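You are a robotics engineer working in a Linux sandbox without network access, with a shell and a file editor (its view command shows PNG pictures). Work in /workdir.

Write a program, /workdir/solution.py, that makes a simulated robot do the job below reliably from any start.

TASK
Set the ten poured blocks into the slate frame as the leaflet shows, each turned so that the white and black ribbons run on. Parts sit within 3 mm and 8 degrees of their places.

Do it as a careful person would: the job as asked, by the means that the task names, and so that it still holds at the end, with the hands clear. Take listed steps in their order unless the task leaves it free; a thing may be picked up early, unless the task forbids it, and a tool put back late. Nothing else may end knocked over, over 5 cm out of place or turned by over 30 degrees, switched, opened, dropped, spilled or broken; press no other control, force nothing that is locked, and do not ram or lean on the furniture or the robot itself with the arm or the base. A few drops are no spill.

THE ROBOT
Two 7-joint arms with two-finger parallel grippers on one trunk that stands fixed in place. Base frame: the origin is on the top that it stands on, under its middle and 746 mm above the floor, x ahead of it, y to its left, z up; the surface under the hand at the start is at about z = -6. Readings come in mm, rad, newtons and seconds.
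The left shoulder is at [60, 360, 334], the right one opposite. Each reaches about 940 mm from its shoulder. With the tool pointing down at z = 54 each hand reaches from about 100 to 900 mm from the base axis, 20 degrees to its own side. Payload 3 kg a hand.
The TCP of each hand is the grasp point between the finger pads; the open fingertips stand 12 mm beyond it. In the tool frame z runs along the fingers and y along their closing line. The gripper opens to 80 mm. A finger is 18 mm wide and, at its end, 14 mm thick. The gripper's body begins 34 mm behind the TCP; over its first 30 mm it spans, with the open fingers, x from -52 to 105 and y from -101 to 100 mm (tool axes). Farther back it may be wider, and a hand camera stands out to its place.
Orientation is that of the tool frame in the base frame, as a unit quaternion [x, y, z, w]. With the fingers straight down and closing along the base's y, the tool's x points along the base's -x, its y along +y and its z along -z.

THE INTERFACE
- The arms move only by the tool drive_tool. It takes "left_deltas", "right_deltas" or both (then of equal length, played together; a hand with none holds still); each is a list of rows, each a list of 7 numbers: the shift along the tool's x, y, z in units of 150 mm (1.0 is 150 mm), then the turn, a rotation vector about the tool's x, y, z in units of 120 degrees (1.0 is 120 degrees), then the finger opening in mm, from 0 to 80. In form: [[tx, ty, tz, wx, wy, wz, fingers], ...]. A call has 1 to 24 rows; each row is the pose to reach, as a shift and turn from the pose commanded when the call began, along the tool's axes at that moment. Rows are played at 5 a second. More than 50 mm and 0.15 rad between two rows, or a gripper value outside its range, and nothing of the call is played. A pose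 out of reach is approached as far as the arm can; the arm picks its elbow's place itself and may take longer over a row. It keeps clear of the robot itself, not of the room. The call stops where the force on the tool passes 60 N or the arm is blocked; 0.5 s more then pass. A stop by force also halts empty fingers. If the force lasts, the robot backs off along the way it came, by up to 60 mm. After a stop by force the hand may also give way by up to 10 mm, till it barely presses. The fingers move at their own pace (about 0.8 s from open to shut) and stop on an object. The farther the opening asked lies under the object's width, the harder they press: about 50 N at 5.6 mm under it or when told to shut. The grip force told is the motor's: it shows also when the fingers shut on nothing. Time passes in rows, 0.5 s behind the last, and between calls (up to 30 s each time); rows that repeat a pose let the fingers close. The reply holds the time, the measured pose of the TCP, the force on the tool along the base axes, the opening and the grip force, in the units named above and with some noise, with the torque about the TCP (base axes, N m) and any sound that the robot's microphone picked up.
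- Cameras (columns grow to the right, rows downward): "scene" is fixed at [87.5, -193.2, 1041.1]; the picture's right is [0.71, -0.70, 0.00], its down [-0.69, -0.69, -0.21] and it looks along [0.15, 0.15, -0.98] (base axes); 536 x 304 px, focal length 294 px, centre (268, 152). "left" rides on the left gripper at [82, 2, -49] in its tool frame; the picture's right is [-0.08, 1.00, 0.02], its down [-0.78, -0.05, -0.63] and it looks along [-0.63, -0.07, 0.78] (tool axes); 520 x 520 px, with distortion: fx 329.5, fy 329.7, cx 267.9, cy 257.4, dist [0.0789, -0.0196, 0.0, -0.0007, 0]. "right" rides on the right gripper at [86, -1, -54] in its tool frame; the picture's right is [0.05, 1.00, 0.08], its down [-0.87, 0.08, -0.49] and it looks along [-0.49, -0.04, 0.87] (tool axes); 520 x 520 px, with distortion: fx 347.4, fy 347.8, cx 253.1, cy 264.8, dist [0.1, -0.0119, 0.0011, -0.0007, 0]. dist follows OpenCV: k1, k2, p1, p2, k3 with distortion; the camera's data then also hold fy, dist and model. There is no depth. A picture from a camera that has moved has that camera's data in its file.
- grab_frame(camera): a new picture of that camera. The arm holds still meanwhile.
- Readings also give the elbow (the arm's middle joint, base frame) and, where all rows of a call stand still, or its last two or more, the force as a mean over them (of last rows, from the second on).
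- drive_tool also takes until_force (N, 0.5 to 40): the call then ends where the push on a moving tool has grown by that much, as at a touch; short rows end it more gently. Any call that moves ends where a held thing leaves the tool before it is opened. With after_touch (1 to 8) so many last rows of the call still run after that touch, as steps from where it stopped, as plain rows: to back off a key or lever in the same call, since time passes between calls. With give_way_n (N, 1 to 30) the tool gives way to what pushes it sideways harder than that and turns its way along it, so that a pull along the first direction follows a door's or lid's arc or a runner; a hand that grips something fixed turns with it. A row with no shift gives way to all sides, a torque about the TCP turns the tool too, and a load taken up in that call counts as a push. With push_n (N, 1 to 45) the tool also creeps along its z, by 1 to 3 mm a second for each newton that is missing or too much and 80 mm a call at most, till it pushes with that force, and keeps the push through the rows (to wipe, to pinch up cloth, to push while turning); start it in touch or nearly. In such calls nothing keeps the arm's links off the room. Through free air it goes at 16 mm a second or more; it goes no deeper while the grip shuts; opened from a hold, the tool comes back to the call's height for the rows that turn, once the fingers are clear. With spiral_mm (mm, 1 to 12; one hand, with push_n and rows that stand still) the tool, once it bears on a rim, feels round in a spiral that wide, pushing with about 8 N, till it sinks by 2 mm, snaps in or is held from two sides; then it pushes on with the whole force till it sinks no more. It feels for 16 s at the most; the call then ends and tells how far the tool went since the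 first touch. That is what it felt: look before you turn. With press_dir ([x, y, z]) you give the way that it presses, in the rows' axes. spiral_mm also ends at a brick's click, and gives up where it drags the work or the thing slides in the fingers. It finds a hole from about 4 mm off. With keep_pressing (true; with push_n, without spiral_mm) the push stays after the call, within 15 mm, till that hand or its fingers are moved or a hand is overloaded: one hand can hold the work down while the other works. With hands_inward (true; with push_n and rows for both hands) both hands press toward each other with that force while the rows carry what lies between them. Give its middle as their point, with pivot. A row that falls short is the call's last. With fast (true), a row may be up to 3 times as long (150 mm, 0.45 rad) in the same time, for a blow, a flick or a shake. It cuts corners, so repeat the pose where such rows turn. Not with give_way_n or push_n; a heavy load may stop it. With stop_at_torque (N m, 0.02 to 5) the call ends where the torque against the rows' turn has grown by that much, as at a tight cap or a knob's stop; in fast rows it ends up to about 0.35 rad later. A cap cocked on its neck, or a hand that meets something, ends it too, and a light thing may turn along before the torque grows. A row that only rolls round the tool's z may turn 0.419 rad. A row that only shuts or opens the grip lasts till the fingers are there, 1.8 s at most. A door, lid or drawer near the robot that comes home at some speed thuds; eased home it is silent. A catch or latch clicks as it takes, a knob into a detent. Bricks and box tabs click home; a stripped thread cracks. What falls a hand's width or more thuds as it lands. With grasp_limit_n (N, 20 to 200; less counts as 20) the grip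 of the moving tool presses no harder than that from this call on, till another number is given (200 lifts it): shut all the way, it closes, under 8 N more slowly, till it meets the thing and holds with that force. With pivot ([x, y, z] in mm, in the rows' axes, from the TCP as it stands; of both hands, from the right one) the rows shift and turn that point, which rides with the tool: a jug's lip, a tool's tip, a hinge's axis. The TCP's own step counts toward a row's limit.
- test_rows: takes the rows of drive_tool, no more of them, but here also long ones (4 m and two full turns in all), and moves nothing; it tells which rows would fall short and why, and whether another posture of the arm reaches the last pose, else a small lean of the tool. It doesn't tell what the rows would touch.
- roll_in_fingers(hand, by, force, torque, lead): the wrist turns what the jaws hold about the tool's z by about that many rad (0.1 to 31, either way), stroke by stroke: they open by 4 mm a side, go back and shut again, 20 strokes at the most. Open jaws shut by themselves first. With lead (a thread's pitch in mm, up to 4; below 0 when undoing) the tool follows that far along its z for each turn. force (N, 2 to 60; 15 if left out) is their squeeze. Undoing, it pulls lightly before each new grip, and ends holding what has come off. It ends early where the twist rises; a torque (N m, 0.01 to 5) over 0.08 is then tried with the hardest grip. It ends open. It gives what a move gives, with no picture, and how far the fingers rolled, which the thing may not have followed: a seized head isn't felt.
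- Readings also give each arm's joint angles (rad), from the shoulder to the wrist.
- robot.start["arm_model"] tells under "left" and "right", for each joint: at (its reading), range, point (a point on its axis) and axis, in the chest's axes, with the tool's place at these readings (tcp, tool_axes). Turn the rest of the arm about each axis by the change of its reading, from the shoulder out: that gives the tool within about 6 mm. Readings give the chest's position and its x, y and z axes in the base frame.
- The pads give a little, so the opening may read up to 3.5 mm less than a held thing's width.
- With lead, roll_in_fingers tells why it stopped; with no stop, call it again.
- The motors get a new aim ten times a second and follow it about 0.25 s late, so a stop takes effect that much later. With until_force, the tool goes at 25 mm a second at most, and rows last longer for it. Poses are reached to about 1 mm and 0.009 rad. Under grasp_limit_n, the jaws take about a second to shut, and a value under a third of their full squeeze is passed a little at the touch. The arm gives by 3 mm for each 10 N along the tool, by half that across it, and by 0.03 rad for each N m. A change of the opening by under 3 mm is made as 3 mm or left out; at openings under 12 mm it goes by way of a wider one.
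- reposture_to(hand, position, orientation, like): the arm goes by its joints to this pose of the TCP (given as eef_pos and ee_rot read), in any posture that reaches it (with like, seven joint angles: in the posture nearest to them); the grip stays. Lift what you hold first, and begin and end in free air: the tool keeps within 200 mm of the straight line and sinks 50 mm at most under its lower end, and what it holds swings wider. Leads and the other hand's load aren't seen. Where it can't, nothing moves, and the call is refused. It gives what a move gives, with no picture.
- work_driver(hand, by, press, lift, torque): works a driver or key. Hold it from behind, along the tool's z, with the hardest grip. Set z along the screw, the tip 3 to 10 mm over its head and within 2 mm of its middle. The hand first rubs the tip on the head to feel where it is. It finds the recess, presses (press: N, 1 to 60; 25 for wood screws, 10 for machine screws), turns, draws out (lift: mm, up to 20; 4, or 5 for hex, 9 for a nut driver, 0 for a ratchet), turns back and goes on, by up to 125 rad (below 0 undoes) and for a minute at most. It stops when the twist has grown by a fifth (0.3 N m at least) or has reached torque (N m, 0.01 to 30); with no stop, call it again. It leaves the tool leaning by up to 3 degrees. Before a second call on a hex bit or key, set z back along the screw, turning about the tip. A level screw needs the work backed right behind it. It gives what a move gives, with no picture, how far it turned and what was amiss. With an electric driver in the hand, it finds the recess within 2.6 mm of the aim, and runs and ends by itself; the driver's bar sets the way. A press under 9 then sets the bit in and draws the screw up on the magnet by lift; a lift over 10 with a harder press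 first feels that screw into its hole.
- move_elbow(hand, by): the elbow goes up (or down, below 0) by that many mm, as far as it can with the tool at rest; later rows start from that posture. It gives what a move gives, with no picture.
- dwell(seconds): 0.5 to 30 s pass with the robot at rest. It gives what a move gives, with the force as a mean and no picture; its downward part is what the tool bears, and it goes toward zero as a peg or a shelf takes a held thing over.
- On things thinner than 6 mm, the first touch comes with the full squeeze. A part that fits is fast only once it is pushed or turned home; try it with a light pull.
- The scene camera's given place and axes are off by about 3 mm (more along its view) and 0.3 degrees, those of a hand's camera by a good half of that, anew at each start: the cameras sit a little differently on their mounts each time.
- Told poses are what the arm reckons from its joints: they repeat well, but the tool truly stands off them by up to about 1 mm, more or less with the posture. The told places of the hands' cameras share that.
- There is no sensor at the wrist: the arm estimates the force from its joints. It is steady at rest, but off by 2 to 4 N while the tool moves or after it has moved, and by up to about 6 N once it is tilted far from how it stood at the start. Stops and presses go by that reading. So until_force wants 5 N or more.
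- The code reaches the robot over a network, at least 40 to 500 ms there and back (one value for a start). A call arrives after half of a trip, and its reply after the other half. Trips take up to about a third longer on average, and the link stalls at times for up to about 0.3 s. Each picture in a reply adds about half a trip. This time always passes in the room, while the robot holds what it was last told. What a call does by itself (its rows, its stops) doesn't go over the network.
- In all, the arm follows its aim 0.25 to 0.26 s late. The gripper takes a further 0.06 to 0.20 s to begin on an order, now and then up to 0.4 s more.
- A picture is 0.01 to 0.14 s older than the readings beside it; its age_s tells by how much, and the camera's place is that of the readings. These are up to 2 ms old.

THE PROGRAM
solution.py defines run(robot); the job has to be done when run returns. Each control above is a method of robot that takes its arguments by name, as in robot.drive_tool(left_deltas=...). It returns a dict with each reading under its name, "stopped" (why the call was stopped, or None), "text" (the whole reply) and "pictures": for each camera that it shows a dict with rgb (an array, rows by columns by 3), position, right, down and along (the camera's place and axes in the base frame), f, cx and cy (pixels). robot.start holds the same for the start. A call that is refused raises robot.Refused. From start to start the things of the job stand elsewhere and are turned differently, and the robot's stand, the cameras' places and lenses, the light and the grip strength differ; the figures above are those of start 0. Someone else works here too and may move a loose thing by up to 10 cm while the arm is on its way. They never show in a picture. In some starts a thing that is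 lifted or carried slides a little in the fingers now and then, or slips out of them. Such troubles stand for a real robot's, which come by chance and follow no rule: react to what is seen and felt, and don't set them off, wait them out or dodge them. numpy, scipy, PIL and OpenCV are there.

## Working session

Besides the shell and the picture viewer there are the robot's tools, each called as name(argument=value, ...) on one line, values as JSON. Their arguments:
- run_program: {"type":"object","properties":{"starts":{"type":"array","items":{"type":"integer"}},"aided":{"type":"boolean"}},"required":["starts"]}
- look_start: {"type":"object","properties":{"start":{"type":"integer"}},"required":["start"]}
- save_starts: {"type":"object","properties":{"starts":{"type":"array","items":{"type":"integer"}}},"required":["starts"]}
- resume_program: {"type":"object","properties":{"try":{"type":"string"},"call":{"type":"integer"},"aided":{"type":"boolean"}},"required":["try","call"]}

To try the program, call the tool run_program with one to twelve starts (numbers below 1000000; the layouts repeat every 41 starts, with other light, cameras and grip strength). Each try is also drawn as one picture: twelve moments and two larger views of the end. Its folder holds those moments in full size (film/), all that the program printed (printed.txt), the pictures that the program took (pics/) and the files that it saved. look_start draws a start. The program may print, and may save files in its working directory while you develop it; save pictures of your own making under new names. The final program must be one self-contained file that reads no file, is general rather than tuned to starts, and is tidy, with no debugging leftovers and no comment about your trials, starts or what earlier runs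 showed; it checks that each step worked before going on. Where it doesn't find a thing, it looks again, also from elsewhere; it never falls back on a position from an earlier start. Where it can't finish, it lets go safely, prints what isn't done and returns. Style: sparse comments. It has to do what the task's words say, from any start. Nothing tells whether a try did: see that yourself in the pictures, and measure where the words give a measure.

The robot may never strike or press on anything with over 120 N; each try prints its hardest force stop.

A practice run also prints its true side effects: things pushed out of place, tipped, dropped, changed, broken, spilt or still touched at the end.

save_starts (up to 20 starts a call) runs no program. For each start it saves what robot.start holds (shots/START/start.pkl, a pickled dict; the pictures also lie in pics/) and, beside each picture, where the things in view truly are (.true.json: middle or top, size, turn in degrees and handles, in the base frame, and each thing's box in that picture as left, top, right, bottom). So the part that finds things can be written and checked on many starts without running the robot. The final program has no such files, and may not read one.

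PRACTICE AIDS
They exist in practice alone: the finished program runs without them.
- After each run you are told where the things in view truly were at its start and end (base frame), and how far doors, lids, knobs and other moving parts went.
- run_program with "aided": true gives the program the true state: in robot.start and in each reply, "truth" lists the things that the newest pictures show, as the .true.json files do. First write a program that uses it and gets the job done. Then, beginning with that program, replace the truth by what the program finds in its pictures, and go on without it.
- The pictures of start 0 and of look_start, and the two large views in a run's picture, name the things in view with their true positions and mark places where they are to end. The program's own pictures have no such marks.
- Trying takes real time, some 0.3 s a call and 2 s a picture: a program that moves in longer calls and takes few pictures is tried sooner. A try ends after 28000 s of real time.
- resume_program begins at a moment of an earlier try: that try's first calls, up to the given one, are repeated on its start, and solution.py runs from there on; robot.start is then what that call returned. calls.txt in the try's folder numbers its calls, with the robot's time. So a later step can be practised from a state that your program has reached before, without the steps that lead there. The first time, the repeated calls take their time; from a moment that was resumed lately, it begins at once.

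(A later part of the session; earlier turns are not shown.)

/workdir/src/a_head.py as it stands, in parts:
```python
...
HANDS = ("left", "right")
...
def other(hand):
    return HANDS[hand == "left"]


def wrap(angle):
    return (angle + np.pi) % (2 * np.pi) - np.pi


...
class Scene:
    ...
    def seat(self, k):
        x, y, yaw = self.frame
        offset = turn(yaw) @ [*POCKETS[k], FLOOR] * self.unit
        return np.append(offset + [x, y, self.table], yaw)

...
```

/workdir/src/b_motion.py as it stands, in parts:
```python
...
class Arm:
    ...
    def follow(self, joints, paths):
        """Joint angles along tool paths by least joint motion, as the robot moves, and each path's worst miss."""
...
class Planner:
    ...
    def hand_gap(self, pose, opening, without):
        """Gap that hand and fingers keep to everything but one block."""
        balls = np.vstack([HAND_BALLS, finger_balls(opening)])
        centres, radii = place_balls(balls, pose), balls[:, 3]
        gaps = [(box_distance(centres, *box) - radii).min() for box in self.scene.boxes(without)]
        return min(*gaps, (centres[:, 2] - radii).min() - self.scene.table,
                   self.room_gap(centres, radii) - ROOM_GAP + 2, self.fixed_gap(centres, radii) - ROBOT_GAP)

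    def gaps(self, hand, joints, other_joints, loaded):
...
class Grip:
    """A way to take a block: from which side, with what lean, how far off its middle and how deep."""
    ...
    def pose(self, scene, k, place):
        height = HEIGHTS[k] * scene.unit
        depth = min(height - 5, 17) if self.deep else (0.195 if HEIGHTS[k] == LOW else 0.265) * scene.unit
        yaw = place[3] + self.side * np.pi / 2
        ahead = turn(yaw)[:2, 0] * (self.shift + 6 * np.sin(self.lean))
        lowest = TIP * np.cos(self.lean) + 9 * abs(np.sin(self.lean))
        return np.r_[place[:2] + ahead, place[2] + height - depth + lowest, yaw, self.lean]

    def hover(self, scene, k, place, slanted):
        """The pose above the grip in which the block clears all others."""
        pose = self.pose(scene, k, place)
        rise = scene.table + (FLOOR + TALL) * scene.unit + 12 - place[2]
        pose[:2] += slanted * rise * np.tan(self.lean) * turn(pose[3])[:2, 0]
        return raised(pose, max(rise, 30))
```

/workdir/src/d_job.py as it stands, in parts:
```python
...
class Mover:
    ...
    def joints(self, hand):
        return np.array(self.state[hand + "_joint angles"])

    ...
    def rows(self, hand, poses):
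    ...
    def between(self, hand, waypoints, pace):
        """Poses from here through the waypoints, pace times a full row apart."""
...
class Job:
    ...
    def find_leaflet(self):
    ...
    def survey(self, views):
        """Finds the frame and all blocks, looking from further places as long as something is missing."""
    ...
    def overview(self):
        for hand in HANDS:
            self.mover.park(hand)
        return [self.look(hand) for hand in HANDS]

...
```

run_program(starts=[1,6,34,33], aided=true)

```text
start 1: the program ran to its end; ended at 598 s after 704 calls; force stops 0; side effects: none; picture: runs/010_start1/film.png
truly, at the start (base frame, mm): slate frame middle [316.0, 31.0, -1.0], turned -92.0 degrees; low purple block middle [104.0, -243.0, -1.0], turned -137.0 degrees; tall purple block middle [191.0, -230.0, 6.0], turned -164.0 degrees; tall blue block middle [206.0, -395.0, 6.0], turned 44.0 degrees; low blue block middle [304.0, 367.0, -1.0], turned 11.0 degrees; low green block middle [394.0, -236.0, -1.0], turned 7.0 degrees; tall green block middle [193.0, 138.0, 6.0], turned -57.0 degrees; tall yellow block middle [355.0, 273.0, 6.0], turned 129.0 degrees; low yellow block middle [51.0, 216.0, -1.0], turned -153.0 degrees; low red block middle [186.0, -33.0, -1.0], turned 86.0 degrees; tall red block middle [93.0, 31.0, 6.0], turned -124.0 degrees; leaflet middle [573.0, 37.0, 131.0], turned -84.0 degrees
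truly, at the end (base frame, mm): slate frame middle [316.0, 31.0, -1.0], turned -92.0 degrees; low purple block middle [104.0, -243.0, -1.0], turned -137.0 degrees; tall purple block middle [301.0, 136.0, 17.0], turned -93.0 degrees; tall blue block middle [206.0, -395.0, 6.0], turned 44.0 degrees; low blue block middle [299.0, 84.0, 10.0], turned -93.0 degrees; low green block middle [348.0, 30.0, 10.0], turned -92.0 degrees; tall green block middle [297.0, 32.0, 17.0], turned -92.0 degrees; tall yellow block middle [347.0, -23.0, 17.0], turned -92.0 degrees; low yellow block middle [294.0, -21.0, 10.0], turned -92.0 degrees; low red block middle [345.0, -75.0, 10.0], turned -92.0 degrees; tall red block middle [293.0, -73.0, 17.0], turned -92.0 degrees
7.0, 652.9]
chest position: [0.1, 0.1, 334.2]
chest axes: [[1.0, 0.0001, 0.0], [-0.0001, 1.0, 0.0], [0.0, 0.0, 1.0]]
head pan, tilt: [-0.119, 1.108]
no block can be reached 445.6
t: 445.6
left_eef_pos: [342.3, 257.2, 522.2]
left_ee_rot: [0.136, 0.967, 0.044, -0.213]
left_contact_force: [0.2, 2.3, -2.1]
left_moment: [-0.16, 0.1, 0.06]
left_opening: 51.5
left_finger_force: 0.1
left_joint angles: [0.33, -0.48, 0.012, 2.019, 0.005, 2.04, 0.063]
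left_elbow: [-9.1, 382.0, 651.9]
right_eef_pos: [342.8, -462.7, 522.5]
right_ee_rot: [0.203, 0.955, 0.029, -0.216]
right_contact_force: [1.2, -0.8, 0.9]
right_moment: [0.23, 0.05, -0.25]
right_opening: 51.5
right_finger_force: 0.1
right_joint angles: [-0.335, -0.478, -0.009, 2.018, -0.003, 2.042, 0.077]
right_elbow: [-8.0, -337.0, 652.9]
chest position: [0.1, 0.1, 334.2]
chest axes: [[1.0, 0.0001, 0.0], [-0.0001, 1.0, 0.0], [0.0, 0.0, 1.0]]
head pan, tilt: [-0.119, 1.108]
no block can be reached 445.6
t: 445.6
left_eef_pos: [342.3, 257.2, 522.2]
left_ee_rot: [0.136, 0.967, 0.044, -0.213]
left_contact_force: [0.2, 2.3, -2.1]
left_moment: [-0.16, 0.1, 0.06]
left_opening: 51.5
left_finger_force: 0.1
left_joint angles: [0.33, -0.48, 0.012, 2.019, 0.005, 2.04, 0.063]
left_elbow: [-9.1, 382.0, 651.9]
right_eef_pos: [342.8, -462.7, 522.5]
right_ee_rot: [0.203, 0.955, 0.029, -0.216]
right_contact_force: [1.2, -0.8, 0.9]
right_moment: [0.23, 0.05, -0.25]
right_opening: 51.5
right_finger_force: 0.1
right_joint angles: [-0.335, -0.478, -0.009, 2.018, -0.003, 2.042, 0.077]
right_elbow: [-8.0, -337.0, 652.9]
chest position: [0.1, 0.1, 334.2]
chest axes: [[1.0, 0.0001, 0.0], [-0.0001, 1.0, 0.0], [0.0, 0.0, 1.0]]
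head pan, tilt: [-0.119, 1.108]
no block can be reached 445.6
t: 445.6
left_eef_pos: [342.3, 257.2, 522.2]
left_ee_rot: [0.136, 0.967, 0.044, -0.213]
left_contact_force: [0.2, 2.3, -2.1]
left_moment: [-0.16, 0.1, 0.06]
left_opening: 51.5
left_finger_force: 0.1
left_joint angles: [0.33, -0.48, 0.012, 2.019, 0.005, 2.04, 0.063]
left_elbow: [-9.1, 382.0, 651.9]
right_eef_pos: [342.8, -462.7, 522.5]
right_ee_rot: [0.203, 0.955, 0.029, -0.216]
right_contact_force: [1.2, -0.8, 0.9]
right_moment: [0.23, 0.05, -0.25]
right_opening: 51.5
right_finger_force: 0.1
right_joint angles: [-0.335, -0.478, -0.009, 2.018, -0.003, 2.042, 0.077]
right_elbow: [-8.0, -337.0, 652.9]
chest position: [0.1, 0.1, 334.2]
chest axes: [[1.0, 0.0001, 0.0], [-0.0001, 1.0, 0.0], [0.0, 0.0, 1.0]]
head pan, tilt: [-0.119, 1.108]
seated [1, 3, 4, 5, 6, 7, 8, 9]

start 6: the program ran to its end; ended at 424 s after 276 calls; force stops 0; side effects: none; picture: runs/010_start6/film.png
truly, at the start (base frame, mm): slate frame middle [350.0, 167.0, 8.0], turned -128.0 degrees; low purple block middle [304.0, 494.0, 7.0], turned -14.0 degrees; tall purple block middle [150.0, 229.0, 15.0], turned 100.0 degrees; tall blue block middle [235.0, 324.0, 15.0], turned 84.0 degrees; low blue block middle [105.0, -32.0, 7.0], turned -170.0 degrees; low green block middle [578.0, 390.0, 7.0], turned -100.0 degrees; tall green block middle [261.0, -17.0, 15.0], turned 5.0 degrees; tall yellow block middle [658.0, 332.0, 15.0], turned 158.0 degrees; low yellow block middle [555.0, 212.0, 7.0], turned 16.0 degrees; low red block middle [268.0, -151.0, 7.0], turned 32.0 degrees; tall red block middle [0.0, 150.0, 15.0], turned 152.0 degrees; leaflet middle [594.0, 1.0, 136.0], turned -127.0 degrees
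truly, at the end (base frame, mm): slate frame middle [349.0, 167.0, 8.0], turned -128.0 degrees; low purple block middle [445.0, 234.0, 19.0], turned -128.0 degrees; tall purple block middle [401.0, 268.0, 27.0], turned -128.0 degrees; tall blue block middle [411.0, 189.0, 27.0], turned -128.0 degrees; low blue block middle [366.0, 224.0, 19.0], turned -128.0 degrees; low green block middle [377.0, 145.0, 19.0], turned -128.0 degrees; tall green block middle [333.0, 180.0, 27.0], turned -128.0 degrees; tall yellow block middle [343.0, 101.0, 27.0], turned -127.0 degrees; low yellow block middle [298.0, 136.0, 19.0], turned -128.0 degrees; low red block middle [308.0, 57.0, 19.0], turned -128.0 degrees; tall red block middle [264.0, 92.0, 27.0], turned -128.0 degrees
ated [-0.47  0.49 -0.71  0.  ]
planning anew 141.3
block 3 right set_down 81 {'side': 0, 'lean': -0.35, 'shift': -8, 'deep': True} 61.603731103248634 False 152.4
block 3 left insert 27 {'side': 1, 'lean': 0, 'shift': 0, 'deep': False} 61.603731103248634 False 179.6
   in hand [ -1.08   0.8  -45.71   0.  ] 0 [ -0.78   0.4  -45.68   0.01   0.01]
insert 3 0 [ 0.08  0.1  11.41 -0.   -0.01] [ 0.28 -0.3   0.31  0.    0.  ] [0.4, -1.2, 0.3]
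   seated [ 0.92 -0.2  -0.71  0.  ]
block 0 left insert 60 {'side': 3, 'lean': 0, 'shift': 0, 'deep': False} 61.603731103248634 False 209.3
   in hand [ -0.77   0.42 -46.71   0.  ] 0 [ -1.07   0.52 -46.38   0.     0.01]
insert 0 0 [-0.83  0.48 11.81 -0.01 -0.  ] [ 0.67  0.08  0.51 -0.   -0.  ] [0.2, -0.5, 0.3]
   seated [ 0.23 -0.58 -0.71  0.  ]
block 9 left insert 105 {'side': 1, 'lean': 0.3, 'shift': 0, 'deep': False} 61.603731103248634 False 248.0
   in hand [ -0.13  -0.09 -45.71   0.  ] 0 [  0.27  -0.28 -45.88  -0.     0.  ]
insert 9 0 [-0.07 -0.41 11.21 -0.    0.  ] [ 0.43 -0.51  0.31  0.    0.  ] [-0.7, -0.2, -0.6]
   seated [-0.13 -0.09 -0.71  0.  ]
block 6 left insert 24 {'side': 2, 'lean': 0, 'shift': 0, 'deep': False} 61.603731103248634 False 278.0
   in hand [ -0.81   1.52 -46.71   0.  ] 0 [ -0.81   1.52 -46.6   -0.01  -0.  ]
insert 6 0 [ 0.01  0.78 12.11 -0.    0.01] [ 0.41 -0.32  0.51 -0.   -0.  ] [-0.1, -0.1, -1.5]
   seated [-0.81  0.52 -0.71 -0.02]
block 5 right insert 30 {'side': 1, 'lean': 0, 'shift': 0, 'deep': False} 61.603731103248634 False 305.8
   in hand [  0.57  -1.16 -45.71   0.  ] 1 [  0.07  -0.16 -46.5   -0.    -0.  ]
insert 5 0 [-0.17 -0.44 12.11  0.   -0.01] [ 0.83  1.26  0.81 -0.    0.  ] [-0.5, -0.9, 1.4]
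   seated [-0.43 -0.16 -0.71  0.  ]
block 2 right insert 50 {'side': 1, 'lean': 0, 'shift': 0, 'deep': False} 61.603731103248634 False 337.2
   in hand [  0.88   0.45 -45.71   0.  ] 0 [  0.38   0.95 -46.2   -0.     0.  ]
insert 2 0 [ 0.22  0.05 11.61 -0.   -0.  ] [0.32 0.15 0.01 0.   0.  ] [-1.0, 2.4, -0.1]
   seated [-0.12  0.45 -0.71  0.  ]
block 1 right set_down 44 {'side': 0, 'lean': -0.2, 'shift': -8, 'deep': True} 61.603731103248634 False 372.1
block 1 left insert 26 {'side': 2, 'lean': 0, 'shift': 0, 'deep': False} 61.603731103248634 False 396.7
   in hand [ -0.73  -0.23 -45.71   0.  ] 0 [ -0.73  -0.53 -47.2   -0.     0.  ]
insert 1 0 [ 0.63 -0.47 12.31  0.01  0.  ] [ 0.23 -0.07 -0.49 -0.    0.  ] [0.0, 0.5, -1.4]
   seated [ 0.27 -0.23 -0.71  0.  ]
seated [0, 1, 2, 3, 4, 5, 6, 7, 8, 9]

start 34: the program ran to its end; ended at 957 s after 693 calls; force stops 0; side effects: none; picture: runs/010_start34/film.png
truly, at the start (base frame, mm): slate frame middle [278.0, 330.0, 5.0], turned -178.0 degrees; low purple block middle [481.0, 110.0, 4.0], turned 54.0 degrees; tall purple block middle [419.0, 497.0, 12.0], turned 157.0 degrees; tall blue block middle [454.0, 600.0, 12.0], turned -175.0 degrees; low blue block middle [255.0, 472.0, 4.0], turned 24.0 degrees; low green block middle [263.0, 590.0, 4.0], turned 113.0 degrees; tall green block middle [168.0, -115.0, 12.0], turned 11.0 degrees; tall yellow block middle [104.0, 102.0, 12.0], turned -84.0 degrees; low yellow block middle [400.0, 61.0, 4.0], turned 177.0 degrees; low red block middle [151.0, 555.0, 4.0], turned 39.0 degrees; tall red block middle [365.0, 183.0, 12.0], turned -136.0 degrees; leaflet middle [632.0, 343.0, 118.0], turned -88.0 degrees
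truly, at the end (base frame, mm): slate frame middle [278.0, 330.0, 5.0], turned -178.0 degrees; low purple block middle [481.0, 110.0, 4.0], turned 54.0 degrees; tall purple block middle [419.0, 497.0, 12.0], turned 157.0 degrees; tall blue block middle [454.0, 600.0, 12.0], turned -175.0 degrees; low blue block middle [255.0, 472.0, 4.0], turned 24.0 degrees; low green block middle [263.0, 590.0, 4.0], turned 113.0 degrees; tall green block middle [168.0, -115.0, 12.0], turned 11.0 degrees; tall yellow block middle [104.0, 102.0, 12.0], turned -84.0 degrees; low yellow block middle [400.0, 61.0, 4.0], turned 177.0 degrees; low red block middle [221.0, 120.0, 4.0], turned -42.0 degrees; tall red block middle [240.0, 0.0, 12.0], turned 92.0 degrees
ight_moment: [0.08, -0.23, -0.12]
right_opening: 44.9
right_finger_force: 49.7
right_joint angles: [0.389, 0.173, 0.679, 2.728, -0.379, 0.295, 0.237]
right_elbow: [149.2, -267.0, 634.2]
right joints allow a turn about the tool's z of: [2.094, -4.363]
chest position: [0.2, 0.0, 334.0]
chest axes: [[1.0, 0.0, 0.0], [0.0, 1.0, 0.0], [0.0, 0.0, 1.0]]
block 9 right insert 59 {'side': 0, 'lean': 0, 'shift': 0, 'deep': False} 59.83467352846574 False 831.9
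there is no way to carry block 9 838.8
t: 838.8
left_eef_pos: [342.4, 256.8, 522.0]
left_ee_rot: [0.136, 0.967, 0.045, -0.212]
left_contact_force: [-0.2, -0.6, -1.1]
left_moment: [0.07, 0.08, 0.18]
left_opening: 53.1
left_finger_force: 0.0
left_joint angles: [0.314, -0.48, 0.026, 2.021, 0.009, 2.039, 0.058]
left_elbow: [-9.9, 381.1, 652.1]
right_eef_pos: [219.8, -0.2, 83.8]
right_ee_rot: [-0.56, 0.829, -0.001, 0.0]
right_contact_force: [-1.1, -1.2, -0.3]
right_moment: [0.0, -0.13, -0.16]
right_opening: 44.9
right_finger_force: 49.6
right_joint angles: [0.36, 0.176, 0.707, 2.724, -0.393, 0.304, 0.248]
right_elbow: [151.0, -268.9, 634.1]
right joints allow a turn about the tool's z of: [1.92, -4.363]
chest position: [0.2, 0.0, 334.0]
chest axes: [[1.0, 0.0, 0.0], [0.0, 1.0, 0.0], [0.0, 0.0, 1.0]]
block 9 right insert 59 {'side': 0, 'lean': 0, 'shift': 0, 'deep': False} 59.83467352846574 False 852.5
there is no way to carry block 9 859.7
t: 859.7
left_eef_pos: [342.4, 256.8, 521.9]
left_ee_rot: [0.136, 0.967, 0.044, -0.212]
left_contact_force: [0.6, -0.4, -1.1]
left_moment: [0.1, 0.15, 0.2]
left_opening: 53.1
left_finger_force: 0.1
left_joint angles: [0.314, -0.48, 0.026, 2.021, 0.009, 2.039, 0.056]
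left_elbow: [-10.1, 381.0, 652.1]
right_eef_pos: [223.4, -5.4, 83.1]
right_ee_rot: [-0.558, 0.829, 0.004, 0.001]
right_contact_force: [-0.1, -1.3, 0.5]
right_moment: [0.06, -0.04, -0.21]
right_opening: 44.9
right_finger_force: 50.0
right_joint angles: [0.239, 0.19, 0.794, 2.733, -0.454, 0.3, 0.276]
right_elbow: [159.2, -275.0, 633.2]
right joints allow a turn about the tool's z of: [1.92, -4.363]
chest position: [0.2, 0.0, 334.0]
chest axes: [[1.0, 0.0, 0.0], [0.0, 1.0, 0.0], [0.0, 0.0, 1.0]]
block 9 right set_down 49 {'side': 3, 'lean': 0.5, 'shift': 0, 'deep': True} 59.83467352846574 False 881.2
block 9 right set_down 40 {'side': 3, 'lean': 0.25, 'shift': 8, 'deep': True} 59.83467352846574 False 909.8
block 9 left set_down 34 {'side': 2, 'lean': -0.2, 'shift': -8, 'deep': True} 59.83467352846574 False 936.0
seated []

start 33: the program ran to its end; ended at 404 s after 322 calls; force stops 0; side effects: none; picture: runs/010_start33/film.png
truly, at the start (base frame, mm): slate frame middle [296.0, -73.0, 5.0], turned 177.0 degrees; low purple block middle [381.0, 326.0, 4.0], turned -33.0 degrees; tall purple block middle [313.0, -362.0, 12.0], turned -135.0 degrees; tall blue block middle [227.0, 169.0, 12.0], turned -143.0 degrees; low blue block middle [236.0, 244.0, 4.0], turned 165.0 degrees; low green block middle [634.0, 229.0, 4.0], turned -125.0 degrees; tall green block middle [332.0, -249.0, 12.0], turned 82.0 degrees; tall yellow block middle [496.0, -247.0, 12.0], turned -64.0 degrees; low yellow block middle [467.0, -407.0, 4.0], turned -115.0 degrees; low red block middle [243.0, -427.0, 4.0], turned -33.0 degrees; tall red block middle [433.0, 189.0, 12.0], turned 44.0 degrees; leaflet middle [678.0, -31.0, 127.0], turned -84.0 degrees
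truly, at the end (base frame, mm): slate frame middle [295.0, -74.0, 5.0], turned 177.0 degrees; low purple block middle [402.0, -114.0, 15.0], turned 177.0 degrees; tall purple block middle [406.0, -59.0, 23.0], turned 177.0 degrees; tall blue block middle [347.0, -111.0, 23.0], turned 178.0 degrees; low blue block middle [350.0, -56.0, 15.0], turned 178.0 degrees; low green block middle [293.0, -108.0, 15.0], turned 177.0 degrees; tall green block middle [296.0, -54.0, 23.0], turned 177.0 degrees; tall yellow block middle [239.0, -106.0, 23.0], turned 177.0 degrees; low yellow block middle [242.0, -51.0, 15.0], turned 177.0 degrees; low red block middle [185.0, -102.0, 15.0], turned 177.0 degrees; tall red block middle [187.0, -48.0, 23.0], turned 177.0 degrees
 0, 'shift': 0, 'deep': False} 60.317143776133804 False 188.6
   in hand [ -0.78   0.05 -45.25   0.  ] 1 [ -0.18   0.35 -46.17  -0.    -0.  ]
insert 4 0 [-0.32 -0.45 12.35 -0.01  0.  ] [-0.52  0.65 -0.25  0.    0.  ] [-0.9, 1.3, 1.0]
   seated [ 0.22  0.05 -0.25  0.  ]
block 3 right insert 28 {'side': 3, 'lean': 0, 'shift': 0, 'deep': False} 60.317143776133804 False 217.0
   in hand [  3.27  -0.58 -44.25   0.02] 0 [  2.27   0.02 -44.97   6.29  -0.  ]
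insert 3 0 [ 0.43 -0.32 10.65  0.    0.  ] [-0.17  0.48 -0.25 -0.   -0.01] [-1.0, 0.1, 1.0]
   seated [ 0.27 -0.58 -0.25  0.  ]
block 0 left insert 43 {'side': 0, 'lean': 0, 'shift': 0, 'deep': False} 60.317143776133804 False 240.5
   in hand [  0.64  -0.63 -41.25   0.  ] 0 [ -0.06  -0.23 -46.57  -0.     0.01]
insert 0 0 [ 0.26  0.13 11.25  0.    0.  ] [ 0.06  0.43 -0.05  0.    0.  ] [-1.1, 0.8, -1.6]
   seated [-0.36  0.37 -0.25  0.  ]
block 9 right insert 37 {'side': 0, 'lean': 0, 'shift': 0, 'deep': False} 60.317143776133804 False 268.3
   in hand [  1.64   1.94 -44.25   0.  ] 0 [ -0.46   1.14 -44.02   0.    -0.01]
insert 9 0 [-0.64  0.26 11.65  0.01  0.01] [-0.24 -0.24  0.95 -0.   -0.  ] [-1.5, -0.1, -1.0]
   seated [ 0.64 -0.06 -0.25  0.  ]
block 6 left insert 33 {'side': 0, 'lean': 0, 'shift': 0, 'deep': False} 60.317143776133804 False 305.4
   in hand [ -0.99  -1.11 -44.25   0.  ] 0 [ -0.59  -0.51 -44.62  -0.    -0.  ]
insert 6 0 [ 0.19 -0.49 10.75  0.   -0.  ] [-0.11  0.01 -0.35  0.    0.  ] [0.3, 1.1, -1.8]
   seated [ 1.01  0.89 -0.25  0.  ]
block 5 left insert 29 {'side': 2, 'lean': 0, 'shift': 0, 'deep': False} 60.317143776133804 False 331.0
   in hand [ -0.94   0.26 -45.25   0.  ] 1 [ -1.34  -0.14 -45.02   6.29  -0.  ]
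insert 5 0 [ 0.54 -0.46 12.35 -0.   -0.01] [-0.26 -0.16  0.15 -0.    0.  ] [-0.5, 0.0, 0.5]
   seated [ 0.06  0.26 -0.25  0.  ]
block 2 right insert 26 {'side': 2, 'lean': 0, 'shift': 0, 'deep': False} 60.317143776133804 False 357.8
   in hand [ -1.57  -0.79 -46.25   0.  ] 0 [ -1.07  -0.59 -46.12   6.28   0.  ]
insert 2 0 [ 0.37  0.19 11.25  0.    0.  ] [-0.03  0.29  0.35  0.    0.  ] [-1.2, -0.9, -1.6]
   seated [ 0.43  0.21 -0.25 -0.02]
block 1 left insert 26 {'side': 0, 'lean': 0, 'shift': 0, 'deep': False} 60.317143776133804 False 383.2
   in hand [  0.48  -0.42 -43.25   0.  ] 0 [ -0.12  -0.52 -43.32   0.     0.  ]
insert 1 0 [-0.68 -0.18 11.55  0.    0.  ] [ 0.52 -0.18  0.85 -0.01 -0.  ] [-3.9, 0.6, 0.5]
   seated [-1.52 -0.42 -0.25  0.  ]
seated [0, 1, 2, 3, 4, 5, 6, 7, 8, 9]
```

```bash
cd /workdir; for s in 1 34; do echo == $s; grep -v -E "^(left_|right_|chest|head|t:|right joints|left joints|   |insert)" runs/010_start$s/printed.txt | cut -c1-130 | uniq | head -45; done
```

```text
== 1
planning anew 34.5
block 8 left insert 48 {'side': 1, 'lean': 0, 'shift': 0, 'deep': False} 58.387262785461566 False 44.2
planning anew 82.4
block 7 left set_down 112 {'side': 1, 'lean': 0.7, 'shift': 0, 'deep': True} 58.387262785461566 False 97.7
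block 7 left insert 27 {'side': 3, 'lean': 0, 'shift': 0, 'deep': False} 58.387262785461566 False 123.3
block 4 left insert 30 {'side': 0, 'lean': 0, 'shift': 0, 'deep': False} 58.387262785461566 False 149.0
block 3 right insert 37 {'side': 1, 'lean': 0, 'shift': 0, 'deep': False} 58.387262785461566 False 178.9
no block can be reached 202.7
block 9 left set_down 84 {'side': 1, 'lean': 0.7, 'shift': 0, 'deep': True} 58.387262785461566 True 308.9
block 9 right insert 57 {'side': 3, 'lean': 0, 'shift': 0, 'deep': False} 58.387262785461566 False 318.9
block 6 right insert 39 {'side': 3, 'lean': 0, 'shift': 0, 'deep': False} 58.387262785461566 False 348.6
block 5 right insert 26 {'side': 2, 'lean': 0, 'shift': 0, 'deep': False} 58.387262785461566 False 387.1
block 1 left insert 38 {'side': 0, 'lean': 0, 'shift': 0, 'deep': False} 58.387262785461566 False 422.8
no block can be reached 445.6
seated [1, 3, 4, 5, 6, 7, 8, 9]
== 34
planning anew 35.5
block 8 left set_down 80 {'side': 0, 'lean': 0.7, 'shift': -8, 'deep': True} 59.83467352846574 False 47.4
planning anew 85.2
block 8 right insert 47 {'side': 0, 'lean': 0, 'shift': 0, 'deep': False} 59.83467352846574 False 95.9
there is no way to carry block 8 103.5
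block 8 right insert 48 {'side': 0, 'lean': 0, 'shift': 0, 'deep': False} 59.83467352846574 False 120.1
there is no way to carry block 8 127.2
block 8 right insert 48 {'side': 0, 'lean': 0, 'shift': 0, 'deep': False} 59.83467352846574 False 143.6
there is no way to carry block 8 151.8
block 8 right insert 48 {'side': 0, 'lean': 0, 'shift': 0, 'deep': False} 59.83467352846574 False 170.2
there is no way to carry block 8 177.6
block 8 right insert 48 {'side': 0, 'lean': 0, 'shift': 0, 'deep': False} 59.83467352846574 False 195.3
there is no way to carry block 8 203.6
block 8 right insert 48 {'side': 0, 'lean': 0, 'shift': 0, 'deep': False} 59.83467352846574 False 220.2
there is no way to carry block 8 227.5
block 8 right insert 48 {'side': 0, 'lean': 0, 'shift': 0, 'deep': False} 59.83467352846574 False 244.4
there is no way to carry block 8 251.7
block 8 right insert 48 {'side': 0, 'lean': 0, 'shift': 0, 'deep': False} 59.83467352846574 False 268.8
there is no way to carry block 8 276.3
block 8 right insert 72 {'side': 2, 'lean': 0, 'shift': 0, 'deep': False} 59.83467352846574 False 296.0
there is no way to carry block 8 303.5
block 8 right insert 72 {'side': 2, 'lean': 0, 'shift': 0, 'deep': False} 59.83467352846574 False 320.6
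there is no way to carry block 8 327.5
block 8 right insert 72 {'side': 2, 'lean': 0, 'shift': 0, 'deep': False} 59.83467352846574 False 344.4
there is no way to carry block 8 352.2
block 8 right insert 63 {'side': 2, 'lean': 0, 'shift': 0, 'deep': False} 59.83467352846574 False 367.9
there is no way to carry block 8 375.2
the right hand fell short: out of reach 392.1
the right hand fell short: out of reach 402.8
block 8 right insert 63 {'side': 2, 'lean': 0, 'shift': 0, 'deep': False} 59.83467352846574 False 414.4
there is no way to carry block 8 421.6
block 8 right insert 63 {'side': 2, 'lean': 0, 'shift': 0, 'deep': False} 59.83467352846574 False 437.7
there is no way to carry block 8 445.9
block 8 right insert 63 {'side': 2, 'lean': 0, 'shift': 0, 'deep': False} 59.83467352846574 False 462.0
there is no way to carry block 8 470.0
block 9 left set_down 57 {'side': 2, 'lean': 0.5, 'shift': 8, 'deep': True} 59.83467352846574 False 499.4
block 9 right set_down 37 {'side': 0, 'lean': 0, 'shift': 8, 'deep': True} 59.83467352846574 False 529.9
block 9 right insert 73 {'side': 0, 'lean': 0, 'shift': 0, 'deep': False} 59.83467352846574 False 558.0
there is no way to carry block 9 565.0
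block 9 right insert 64 {'side': 0, 'lean': 0, 'shift': 0, 'deep': False} 59.83467352846574 False 579.0
there is no way to carry block 9 586.0
block 9 right insert 61 {'side': 0, 'lean': 0, 'shift': 0, 'deep': False} 59.83467352846574 False 599.7
there is no way to carry block 9 607.0
block 9 right insert 60 {'side': 0, 'lean': 0, 'shift': 0, 'deep': False} 59.83467352846574 False 622.1
there is no way to carry block 9 629.0
```

View /workdir/runs/010_start34/film.png

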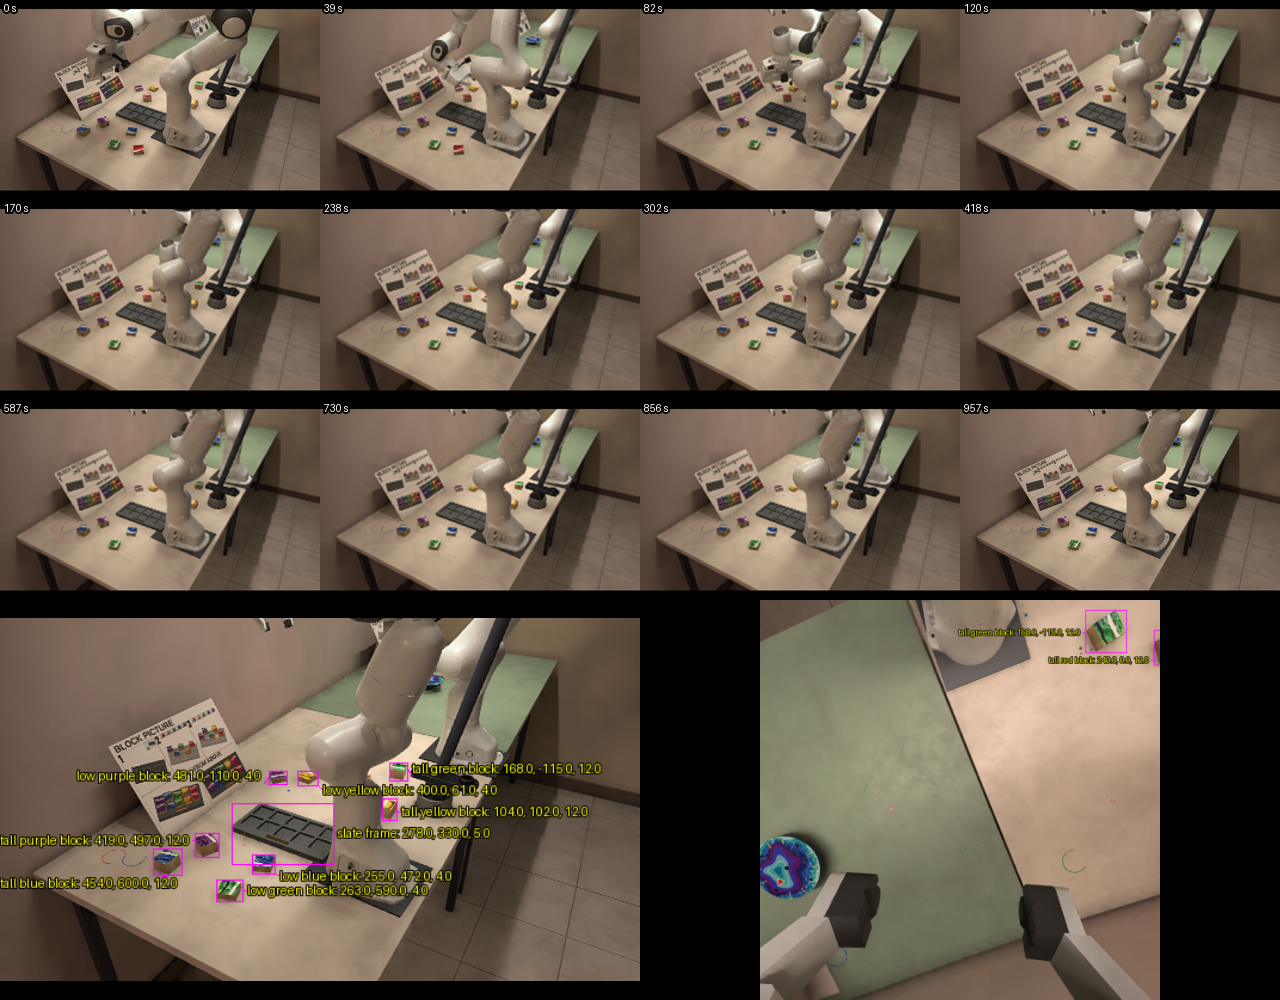

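```bash
cd /workdir && grep -n -E " (10[0-3]\.[0-9]) s" runs/010_start34/calls.txt | head -8; grep -n -E " (19[89]\.[0-9]|20[0-2]\.[0-9]) s" runs/010_start1/calls.txt | head -5
cat > dev/probe1.py <<'EOF'

def scan(robot, job, k, place, hands):
    m, S, P = job.mover, job.scene, job.planner
    for hand in hands:
        grips = [Grip(side, lean, 0, False) for side in range(4) for lean in (0, 0.15, 0.3, -0.2, -0.35, 0.5, 0.7)]
        trips = [(m.joints(hand), m.pose(hand), g.hover(S, k, place, False), g.pose(S, k, place)) for g in grips]
        for g, routes, trip in zip(grips, P.routes(hand, trips, m.joints(other(hand)), False, 10), trips):
            if not routes: continue
            r = routes[0]
            hist, _ = m.arms[hand].follow(r.joints[None], np.linspace(r.waypoints[2], r.waypoints[3], 6)[None])
            room, rob = P.gaps(hand, hist[0], m.joints(other(hand)), False)
            poses = m.between(hand, r.waypoints, 8)
            t = robot.test_rows(**m.rows(hand, poses))['text']
            print(hand, g.side, g.lean, 'yaw %.2f cost %.0f gap %.0f hand %.0f' % (wrap(trip[3][3]), r.cost, rob[-1] - 6, P.hand_gap(trip[3], S.unit + 6, k)), np.round(hist[0, -1], 1), len(poses), t[t.find('short') + 6:][:130] if 'short' in t else 'OK')

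def run(robot):
    np.set_printoptions(suppress=True, precision=2, linewidth=150)
    job = Job(robot); job.overview(); job.eyes.find_leaflet([]); job.eyes.survey([], set())
    if job.scene.frame[1] > 300: scan(robot, job, 8, job.scene.seat(8), HANDS); scan(robot, job, 9, job.scene.seat(9), HANDS)
    else:
        for k in (0, 2): scan(robot, job, k, job.scene.blocks[k], HANDS)
EOF
cat src/a_head.py src/b_motion.py dev/aided_eyes.py src/d_job.py dev/probe1.py > solution.py
```

```text
58:58 101.9 s drive_tool
59:59 103.5 s drive_tool
60:60 103.9 s test_rows
146:146 198.1 s drive_tool
147:147 198.3 s grab_frame
148:148 200.5 s reposture_to
149:149 202.7 s reposture_to
```

run_program(starts=[34,1], aided=true)

```text
start 34: the program ran to its end; ended at 13 s after 21 calls; force stops 0; side effects: none; picture: runs/011_start34/film.png
truly, at the start (base frame, mm): slate frame middle [278.0, 330.0, 5.0], turned -178.0 degrees; low purple block middle [481.0, 110.0, 4.0], turned 54.0 degrees; tall purple block middle [419.0, 497.0, 12.0], turned 157.0 degrees; tall blue block middle [454.0, 600.0, 12.0], turned -175.0 degrees; low blue block middle [255.0, 472.0, 4.0], turned 24.0 degrees; low green block middle [263.0, 590.0, 4.0], turned 113.0 degrees; tall green block middle [168.0, -115.0, 12.0], turned 11.0 degrees; tall yellow block middle [104.0, 102.0, 12.0], turned -84.0 degrees; low yellow block middle [400.0, 61.0, 4.0], turned 177.0 degrees; low red block middle [151.0, 555.0, 4.0], turned 39.0 degrees; tall red block middle [365.0, 183.0, 12.0], turned -136.0 degrees; leaflet middle [632.0, 343.0, 118.0], turned -88.0 degrees
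truly, at the end (base frame, mm): slate frame middle [278.0, 330.0, 5.0], turned -178.0 degrees; low purple block middle [481.0, 110.0, 4.0], turned 54.0 degrees; tall purple block middle [419.0, 497.0, 12.0], turned 157.0 degrees; tall blue block middle [454.0, 600.0, 12.0], turned -175.0 degrees; low blue block middle [255.0, 472.0, 4.0], turned 24.0 degrees; low green block middle [263.0, 590.0, 4.0], turned 113.0 degrees; tall green block middle [168.0, -115.0, 12.0], turned 11.0 degrees; tall yellow block middle [104.0, 102.0, 12.0], turned -84.0 degrees; low yellow block middle [400.0, 61.0, 4.0], turned 177.0 degrees; low red block middle [151.0, 555.0, 4.0], turned 39.0 degrees; tall red block middle [365.0, 183.0, 12.0], turned -136.0 degrees
4  1.9 -0.7  0.2 -2.9] 7  row 6, 7 (row 6: the arm would meet the robot's body; short by 60.0 mm and 0.227 rad; no clear posture reaches the last pose from
right 1 0.5 yaw -1.54 cost 42 gap 16 hand 2 [ 0.7  1.   0.6  1.8 -1.6  0.2 -2.3] 7  row 6, 7 (row 6: the arm would meet the robot's body; short by 68.0 mm and 0.401 rad; no clear posture reaches the last pose from
right 1 0.7 yaw -1.54 cost 43 gap 17 hand 2 [ 0.7  1.   0.7  1.8 -2.3  0.1 -1.6] 7  row 6, 7 (row 6: the arm would meet the robot's body; short by 50.0 mm and 0.332 rad; no clear posture reaches the last pose from
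right 2 0 yaw 0.03 cost 53 gap -4 hand 1 [ 0.9  0.9  0.6  1.7 -0.7  0.8  1.8] 6  row 5, 6 (row 5: the arm would meet the robot's body; short by 56.0 mm and 0.017 rad; no clear posture reaches the last pose from
right 2 0.3 yaw 0.03 cost 38 gap 5 hand 2 [ 0.8  1.   0.6  1.6 -0.3  0.8  1.4] 5  row 4, 5 (row 4: the arm would meet the robot's body; short by 10.0 mm and 0.0 rad; no clear posture reaches the last pose from h
right 2 0.5 yaw 0.03 cost 22 gap 20 hand 2 [ 0.7  1.   0.7  1.6 -0.2  0.9  1.3] 4  row 3, 4 (row 3: the arm would meet the robot's body; short by 12.0 mm and 0.0 rad; no clear posture reaches the last pose from h
right 2 0.7 yaw 0.03 cost 21 gap 30 hand 2 [0.7 1.1 0.7 1.5 0.  1.  1.1] 4  row 3, 4 (row 3: the arm would meet the robot's body; short by 12.0 mm and 0.0 rad; no clear posture reaches the last pose from h
right 3 -0.2 yaw 1.61 cost 40 gap 6 hand 1 [ 0.7  1.   0.7  1.8 -1.   0.6  0.4] 6  row 5, 6 (row 5: the arm would meet the robot's body; short by 60.0 mm and 0.367 rad; no clear posture reaches the last pose from
right 3 -0.35 yaw 1.61 cost 42 gap 15 hand 2 [ 1.2  0.8  0.2  2.  -0.3  0.1 -0. ] 8  row 7, 8 (row 7: the arm would meet the robot's body; short by 40.0 mm and 0.0 rad; no clear posture reaches the last pose from h
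right 0 -0.2 yaw -3.11 cost 42 gap 9 hand 13 [ 0.9  1.1  0.7  1.4 -0.5  0.9 -1.6] 7  row 6, 7 (row 6: the arm would meet the robot's body; short by 35.0 mm and 0.157 rad; no clear posture reaches the last pose from
right 0 -0.35 yaw -3.11 cost 29 gap 21 hand 13 [ 0.9  1.1  0.7  1.3 -0.3  1.  -1.7] 7  row 6, 7 (row 6: the arm would meet the robot's body; short by 23.0 mm and 0.087 rad; no clear posture reaches the last pose from
right 2 0.7 yaw 0.03 cost 32 gap 10 hand 14 [ 0.8  1.2  0.7  1.2 -0.   1.2  1.2] 4  row 3, 4 (row 3: the arm would meet the robot's body; short by 19.0 mm and 0.017 rad; no clear posture reaches the last pose from

start 1: the program ran to its end; ended at 12 s after 30 calls; force stops 0; side effects: none; picture: runs/011_start1/film.png
truly, at the start (base frame, mm): slate frame middle [316.0, 31.0, -1.0], turned -92.0 degrees; low purple block middle [104.0, -243.0, -1.0], turned -137.0 degrees; tall purple block middle [191.0, -230.0, 6.0], turned -164.0 degrees; tall blue block middle [206.0, -395.0, 6.0], turned 44.0 degrees; low blue block middle [304.0, 367.0, -1.0], turned 11.0 degrees; low green block middle [394.0, -236.0, -1.0], turned 7.0 degrees; tall green block middle [193.0, 138.0, 6.0], turned -57.0 degrees; tall yellow block middle [355.0, 273.0, 6.0], turned 129.0 degrees; low yellow block middle [51.0, 216.0, -1.0], turned -153.0 degrees; low red block middle [186.0, -33.0, -1.0], turned 86.0 degrees; tall red block middle [93.0, 31.0, 6.0], turned -124.0 degrees; leaflet middle [573.0, 37.0, 131.0], turned -84.0 degrees
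truly, at the end (base frame, mm): slate frame middle [316.0, 31.0, -1.0], turned -92.0 degrees; low purple block middle [104.0, -243.0, -1.0], turned -137.0 degrees; tall purple block middle [191.0, -230.0, 6.0], turned -164.0 degrees; tall blue block middle [206.0, -395.0, 6.0], turned 44.0 degrees; low blue block middle [304.0, 367.0, -1.0], turned 11.0 degrees; low green block middle [394.0, -236.0, -1.0], turned 7.0 degrees; tall green block middle [193.0, 138.0, 6.0], turned -57.0 degrees; tall yellow block middle [355.0, 273.0, 6.0], turned 129.0 degrees; low yellow block middle [51.0, 216.0, -1.0], turned -153.0 degrees; low red block middle [186.0, -33.0, -1.0], turned 86.0 degrees; tall red block middle [93.0, 31.0, 6.0], turned -124.0 degrees
 by 21.0 mm and 0.035 rad; no clear posture reaches the last pose from
left 0 0.7 yaw 0.77 cost 19 gap 35 hand 21 [1.  1.1 0.4 1.4 0.6 0.5 1.4] 4  row 3, 4 (row 3: the arm would meet the robot's body; short by 17.0 mm and 0.017 rad; no clear posture reaches the last pose from
left 1 0 yaw 2.34 cost 29 gap 21 hand 20 [ 1.1  1.2  0.5  1.  -0.5  1.  -2.4] 7  row 6, 7 (row 6: the arm would meet the other arm; short by 134.0 mm and 0.646 rad; no clear posture reaches the last pose from h
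left 1 0.15 yaw 2.34 cost 54 gap -0 hand 6 [ 1.1  1.1  0.5  1.2 -0.7  0.8 -2.2] 7  row 5, 6, 7 (row 5: the arm would meet the other arm; short by 39.0 mm and 0.175 rad; no clear posture reaches the last pose from
left 2 0 yaw -2.37 cost 29 gap 10 hand 16 [ 1.1  1.2  0.5  1.  -0.5  1.  -0.8] 4  row 3, 4 (row 3: the arm would meet the other arm; short by 154.0 mm and 0.401 rad; no clear posture reaches the last pose from h
left 2 0.15 yaw -2.37 cost 52 gap -2 hand 4 [ 1.2  1.3  0.4  0.8 -0.6  1.2 -0.8] 4  row 3, 4 (row 3: the arm would meet the other arm; short by 177.0 mm and 0.471 rad; no clear posture reaches the last pose from h
left 2 -0.2 yaw -2.37 cost 19 gap 22 hand 21 [ 1.   1.2  0.5  1.2 -0.4  0.8 -0.9] 4  row 3, 4 (row 3: the arm would meet the other arm; short by 87.0 mm and 0.244 rad; no clear posture reaches the last pose from he
left 2 -0.35 yaw -2.37 cost 19 gap 30 hand 21 [ 0.9  1.1  0.5  1.3 -0.3  0.6 -1. ] 4  row 3, 4 (row 3: the arm would meet the robot's body; short by 62.0 mm and 0.175 rad; no clear posture reaches the last pose from
left 3 0 yaw -0.80 cost 29 gap 11 hand 17 [ 1.2  1.2  0.4  1.  -0.4  1.   0.7] 4  row 3, 4 (row 3: the arm would meet the other arm; short by 143.0 mm and 0.105 rad; no clear posture reaches the last pose from h
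left 3 0.15 yaw -0.80 cost 52 gap 15 hand 21 [ 1.2  1.4  0.4  0.7 -0.3  1.3  0.6] 4  row 3, 4 (row 3: the arm would meet the other arm; short by 143.0 mm and 0.105 rad; no clear posture reaches the last pose from h
left 3 -0.2 yaw -0.80 cost 37 gap 5 hand 11 [ 1.2  1.1  0.3  1.3 -0.6  0.7  0.9] 5  row 3, 4, 5 (row 3: the arm would meet the other arm; short by 51.0 mm and 0.07 rad; no clear posture reaches the last pose from 
right 0 0.7 yaw 0.77 cost 62 gap 11 hand 21 [ 1.9 -0.5 -2.1  3.  -1.2  1.   0.3] 4  row 3, 4 (row 3: the arm would meet the robot's body; short by 34.0 mm and 0.087 rad; no clear posture reaches the last pose from
right 3 0.7 yaw -0.80 cost 46 gap 49 hand 21 [-0.4  0.2 -0.   3.   0.4  0.7 -0. ] 4 OK
```

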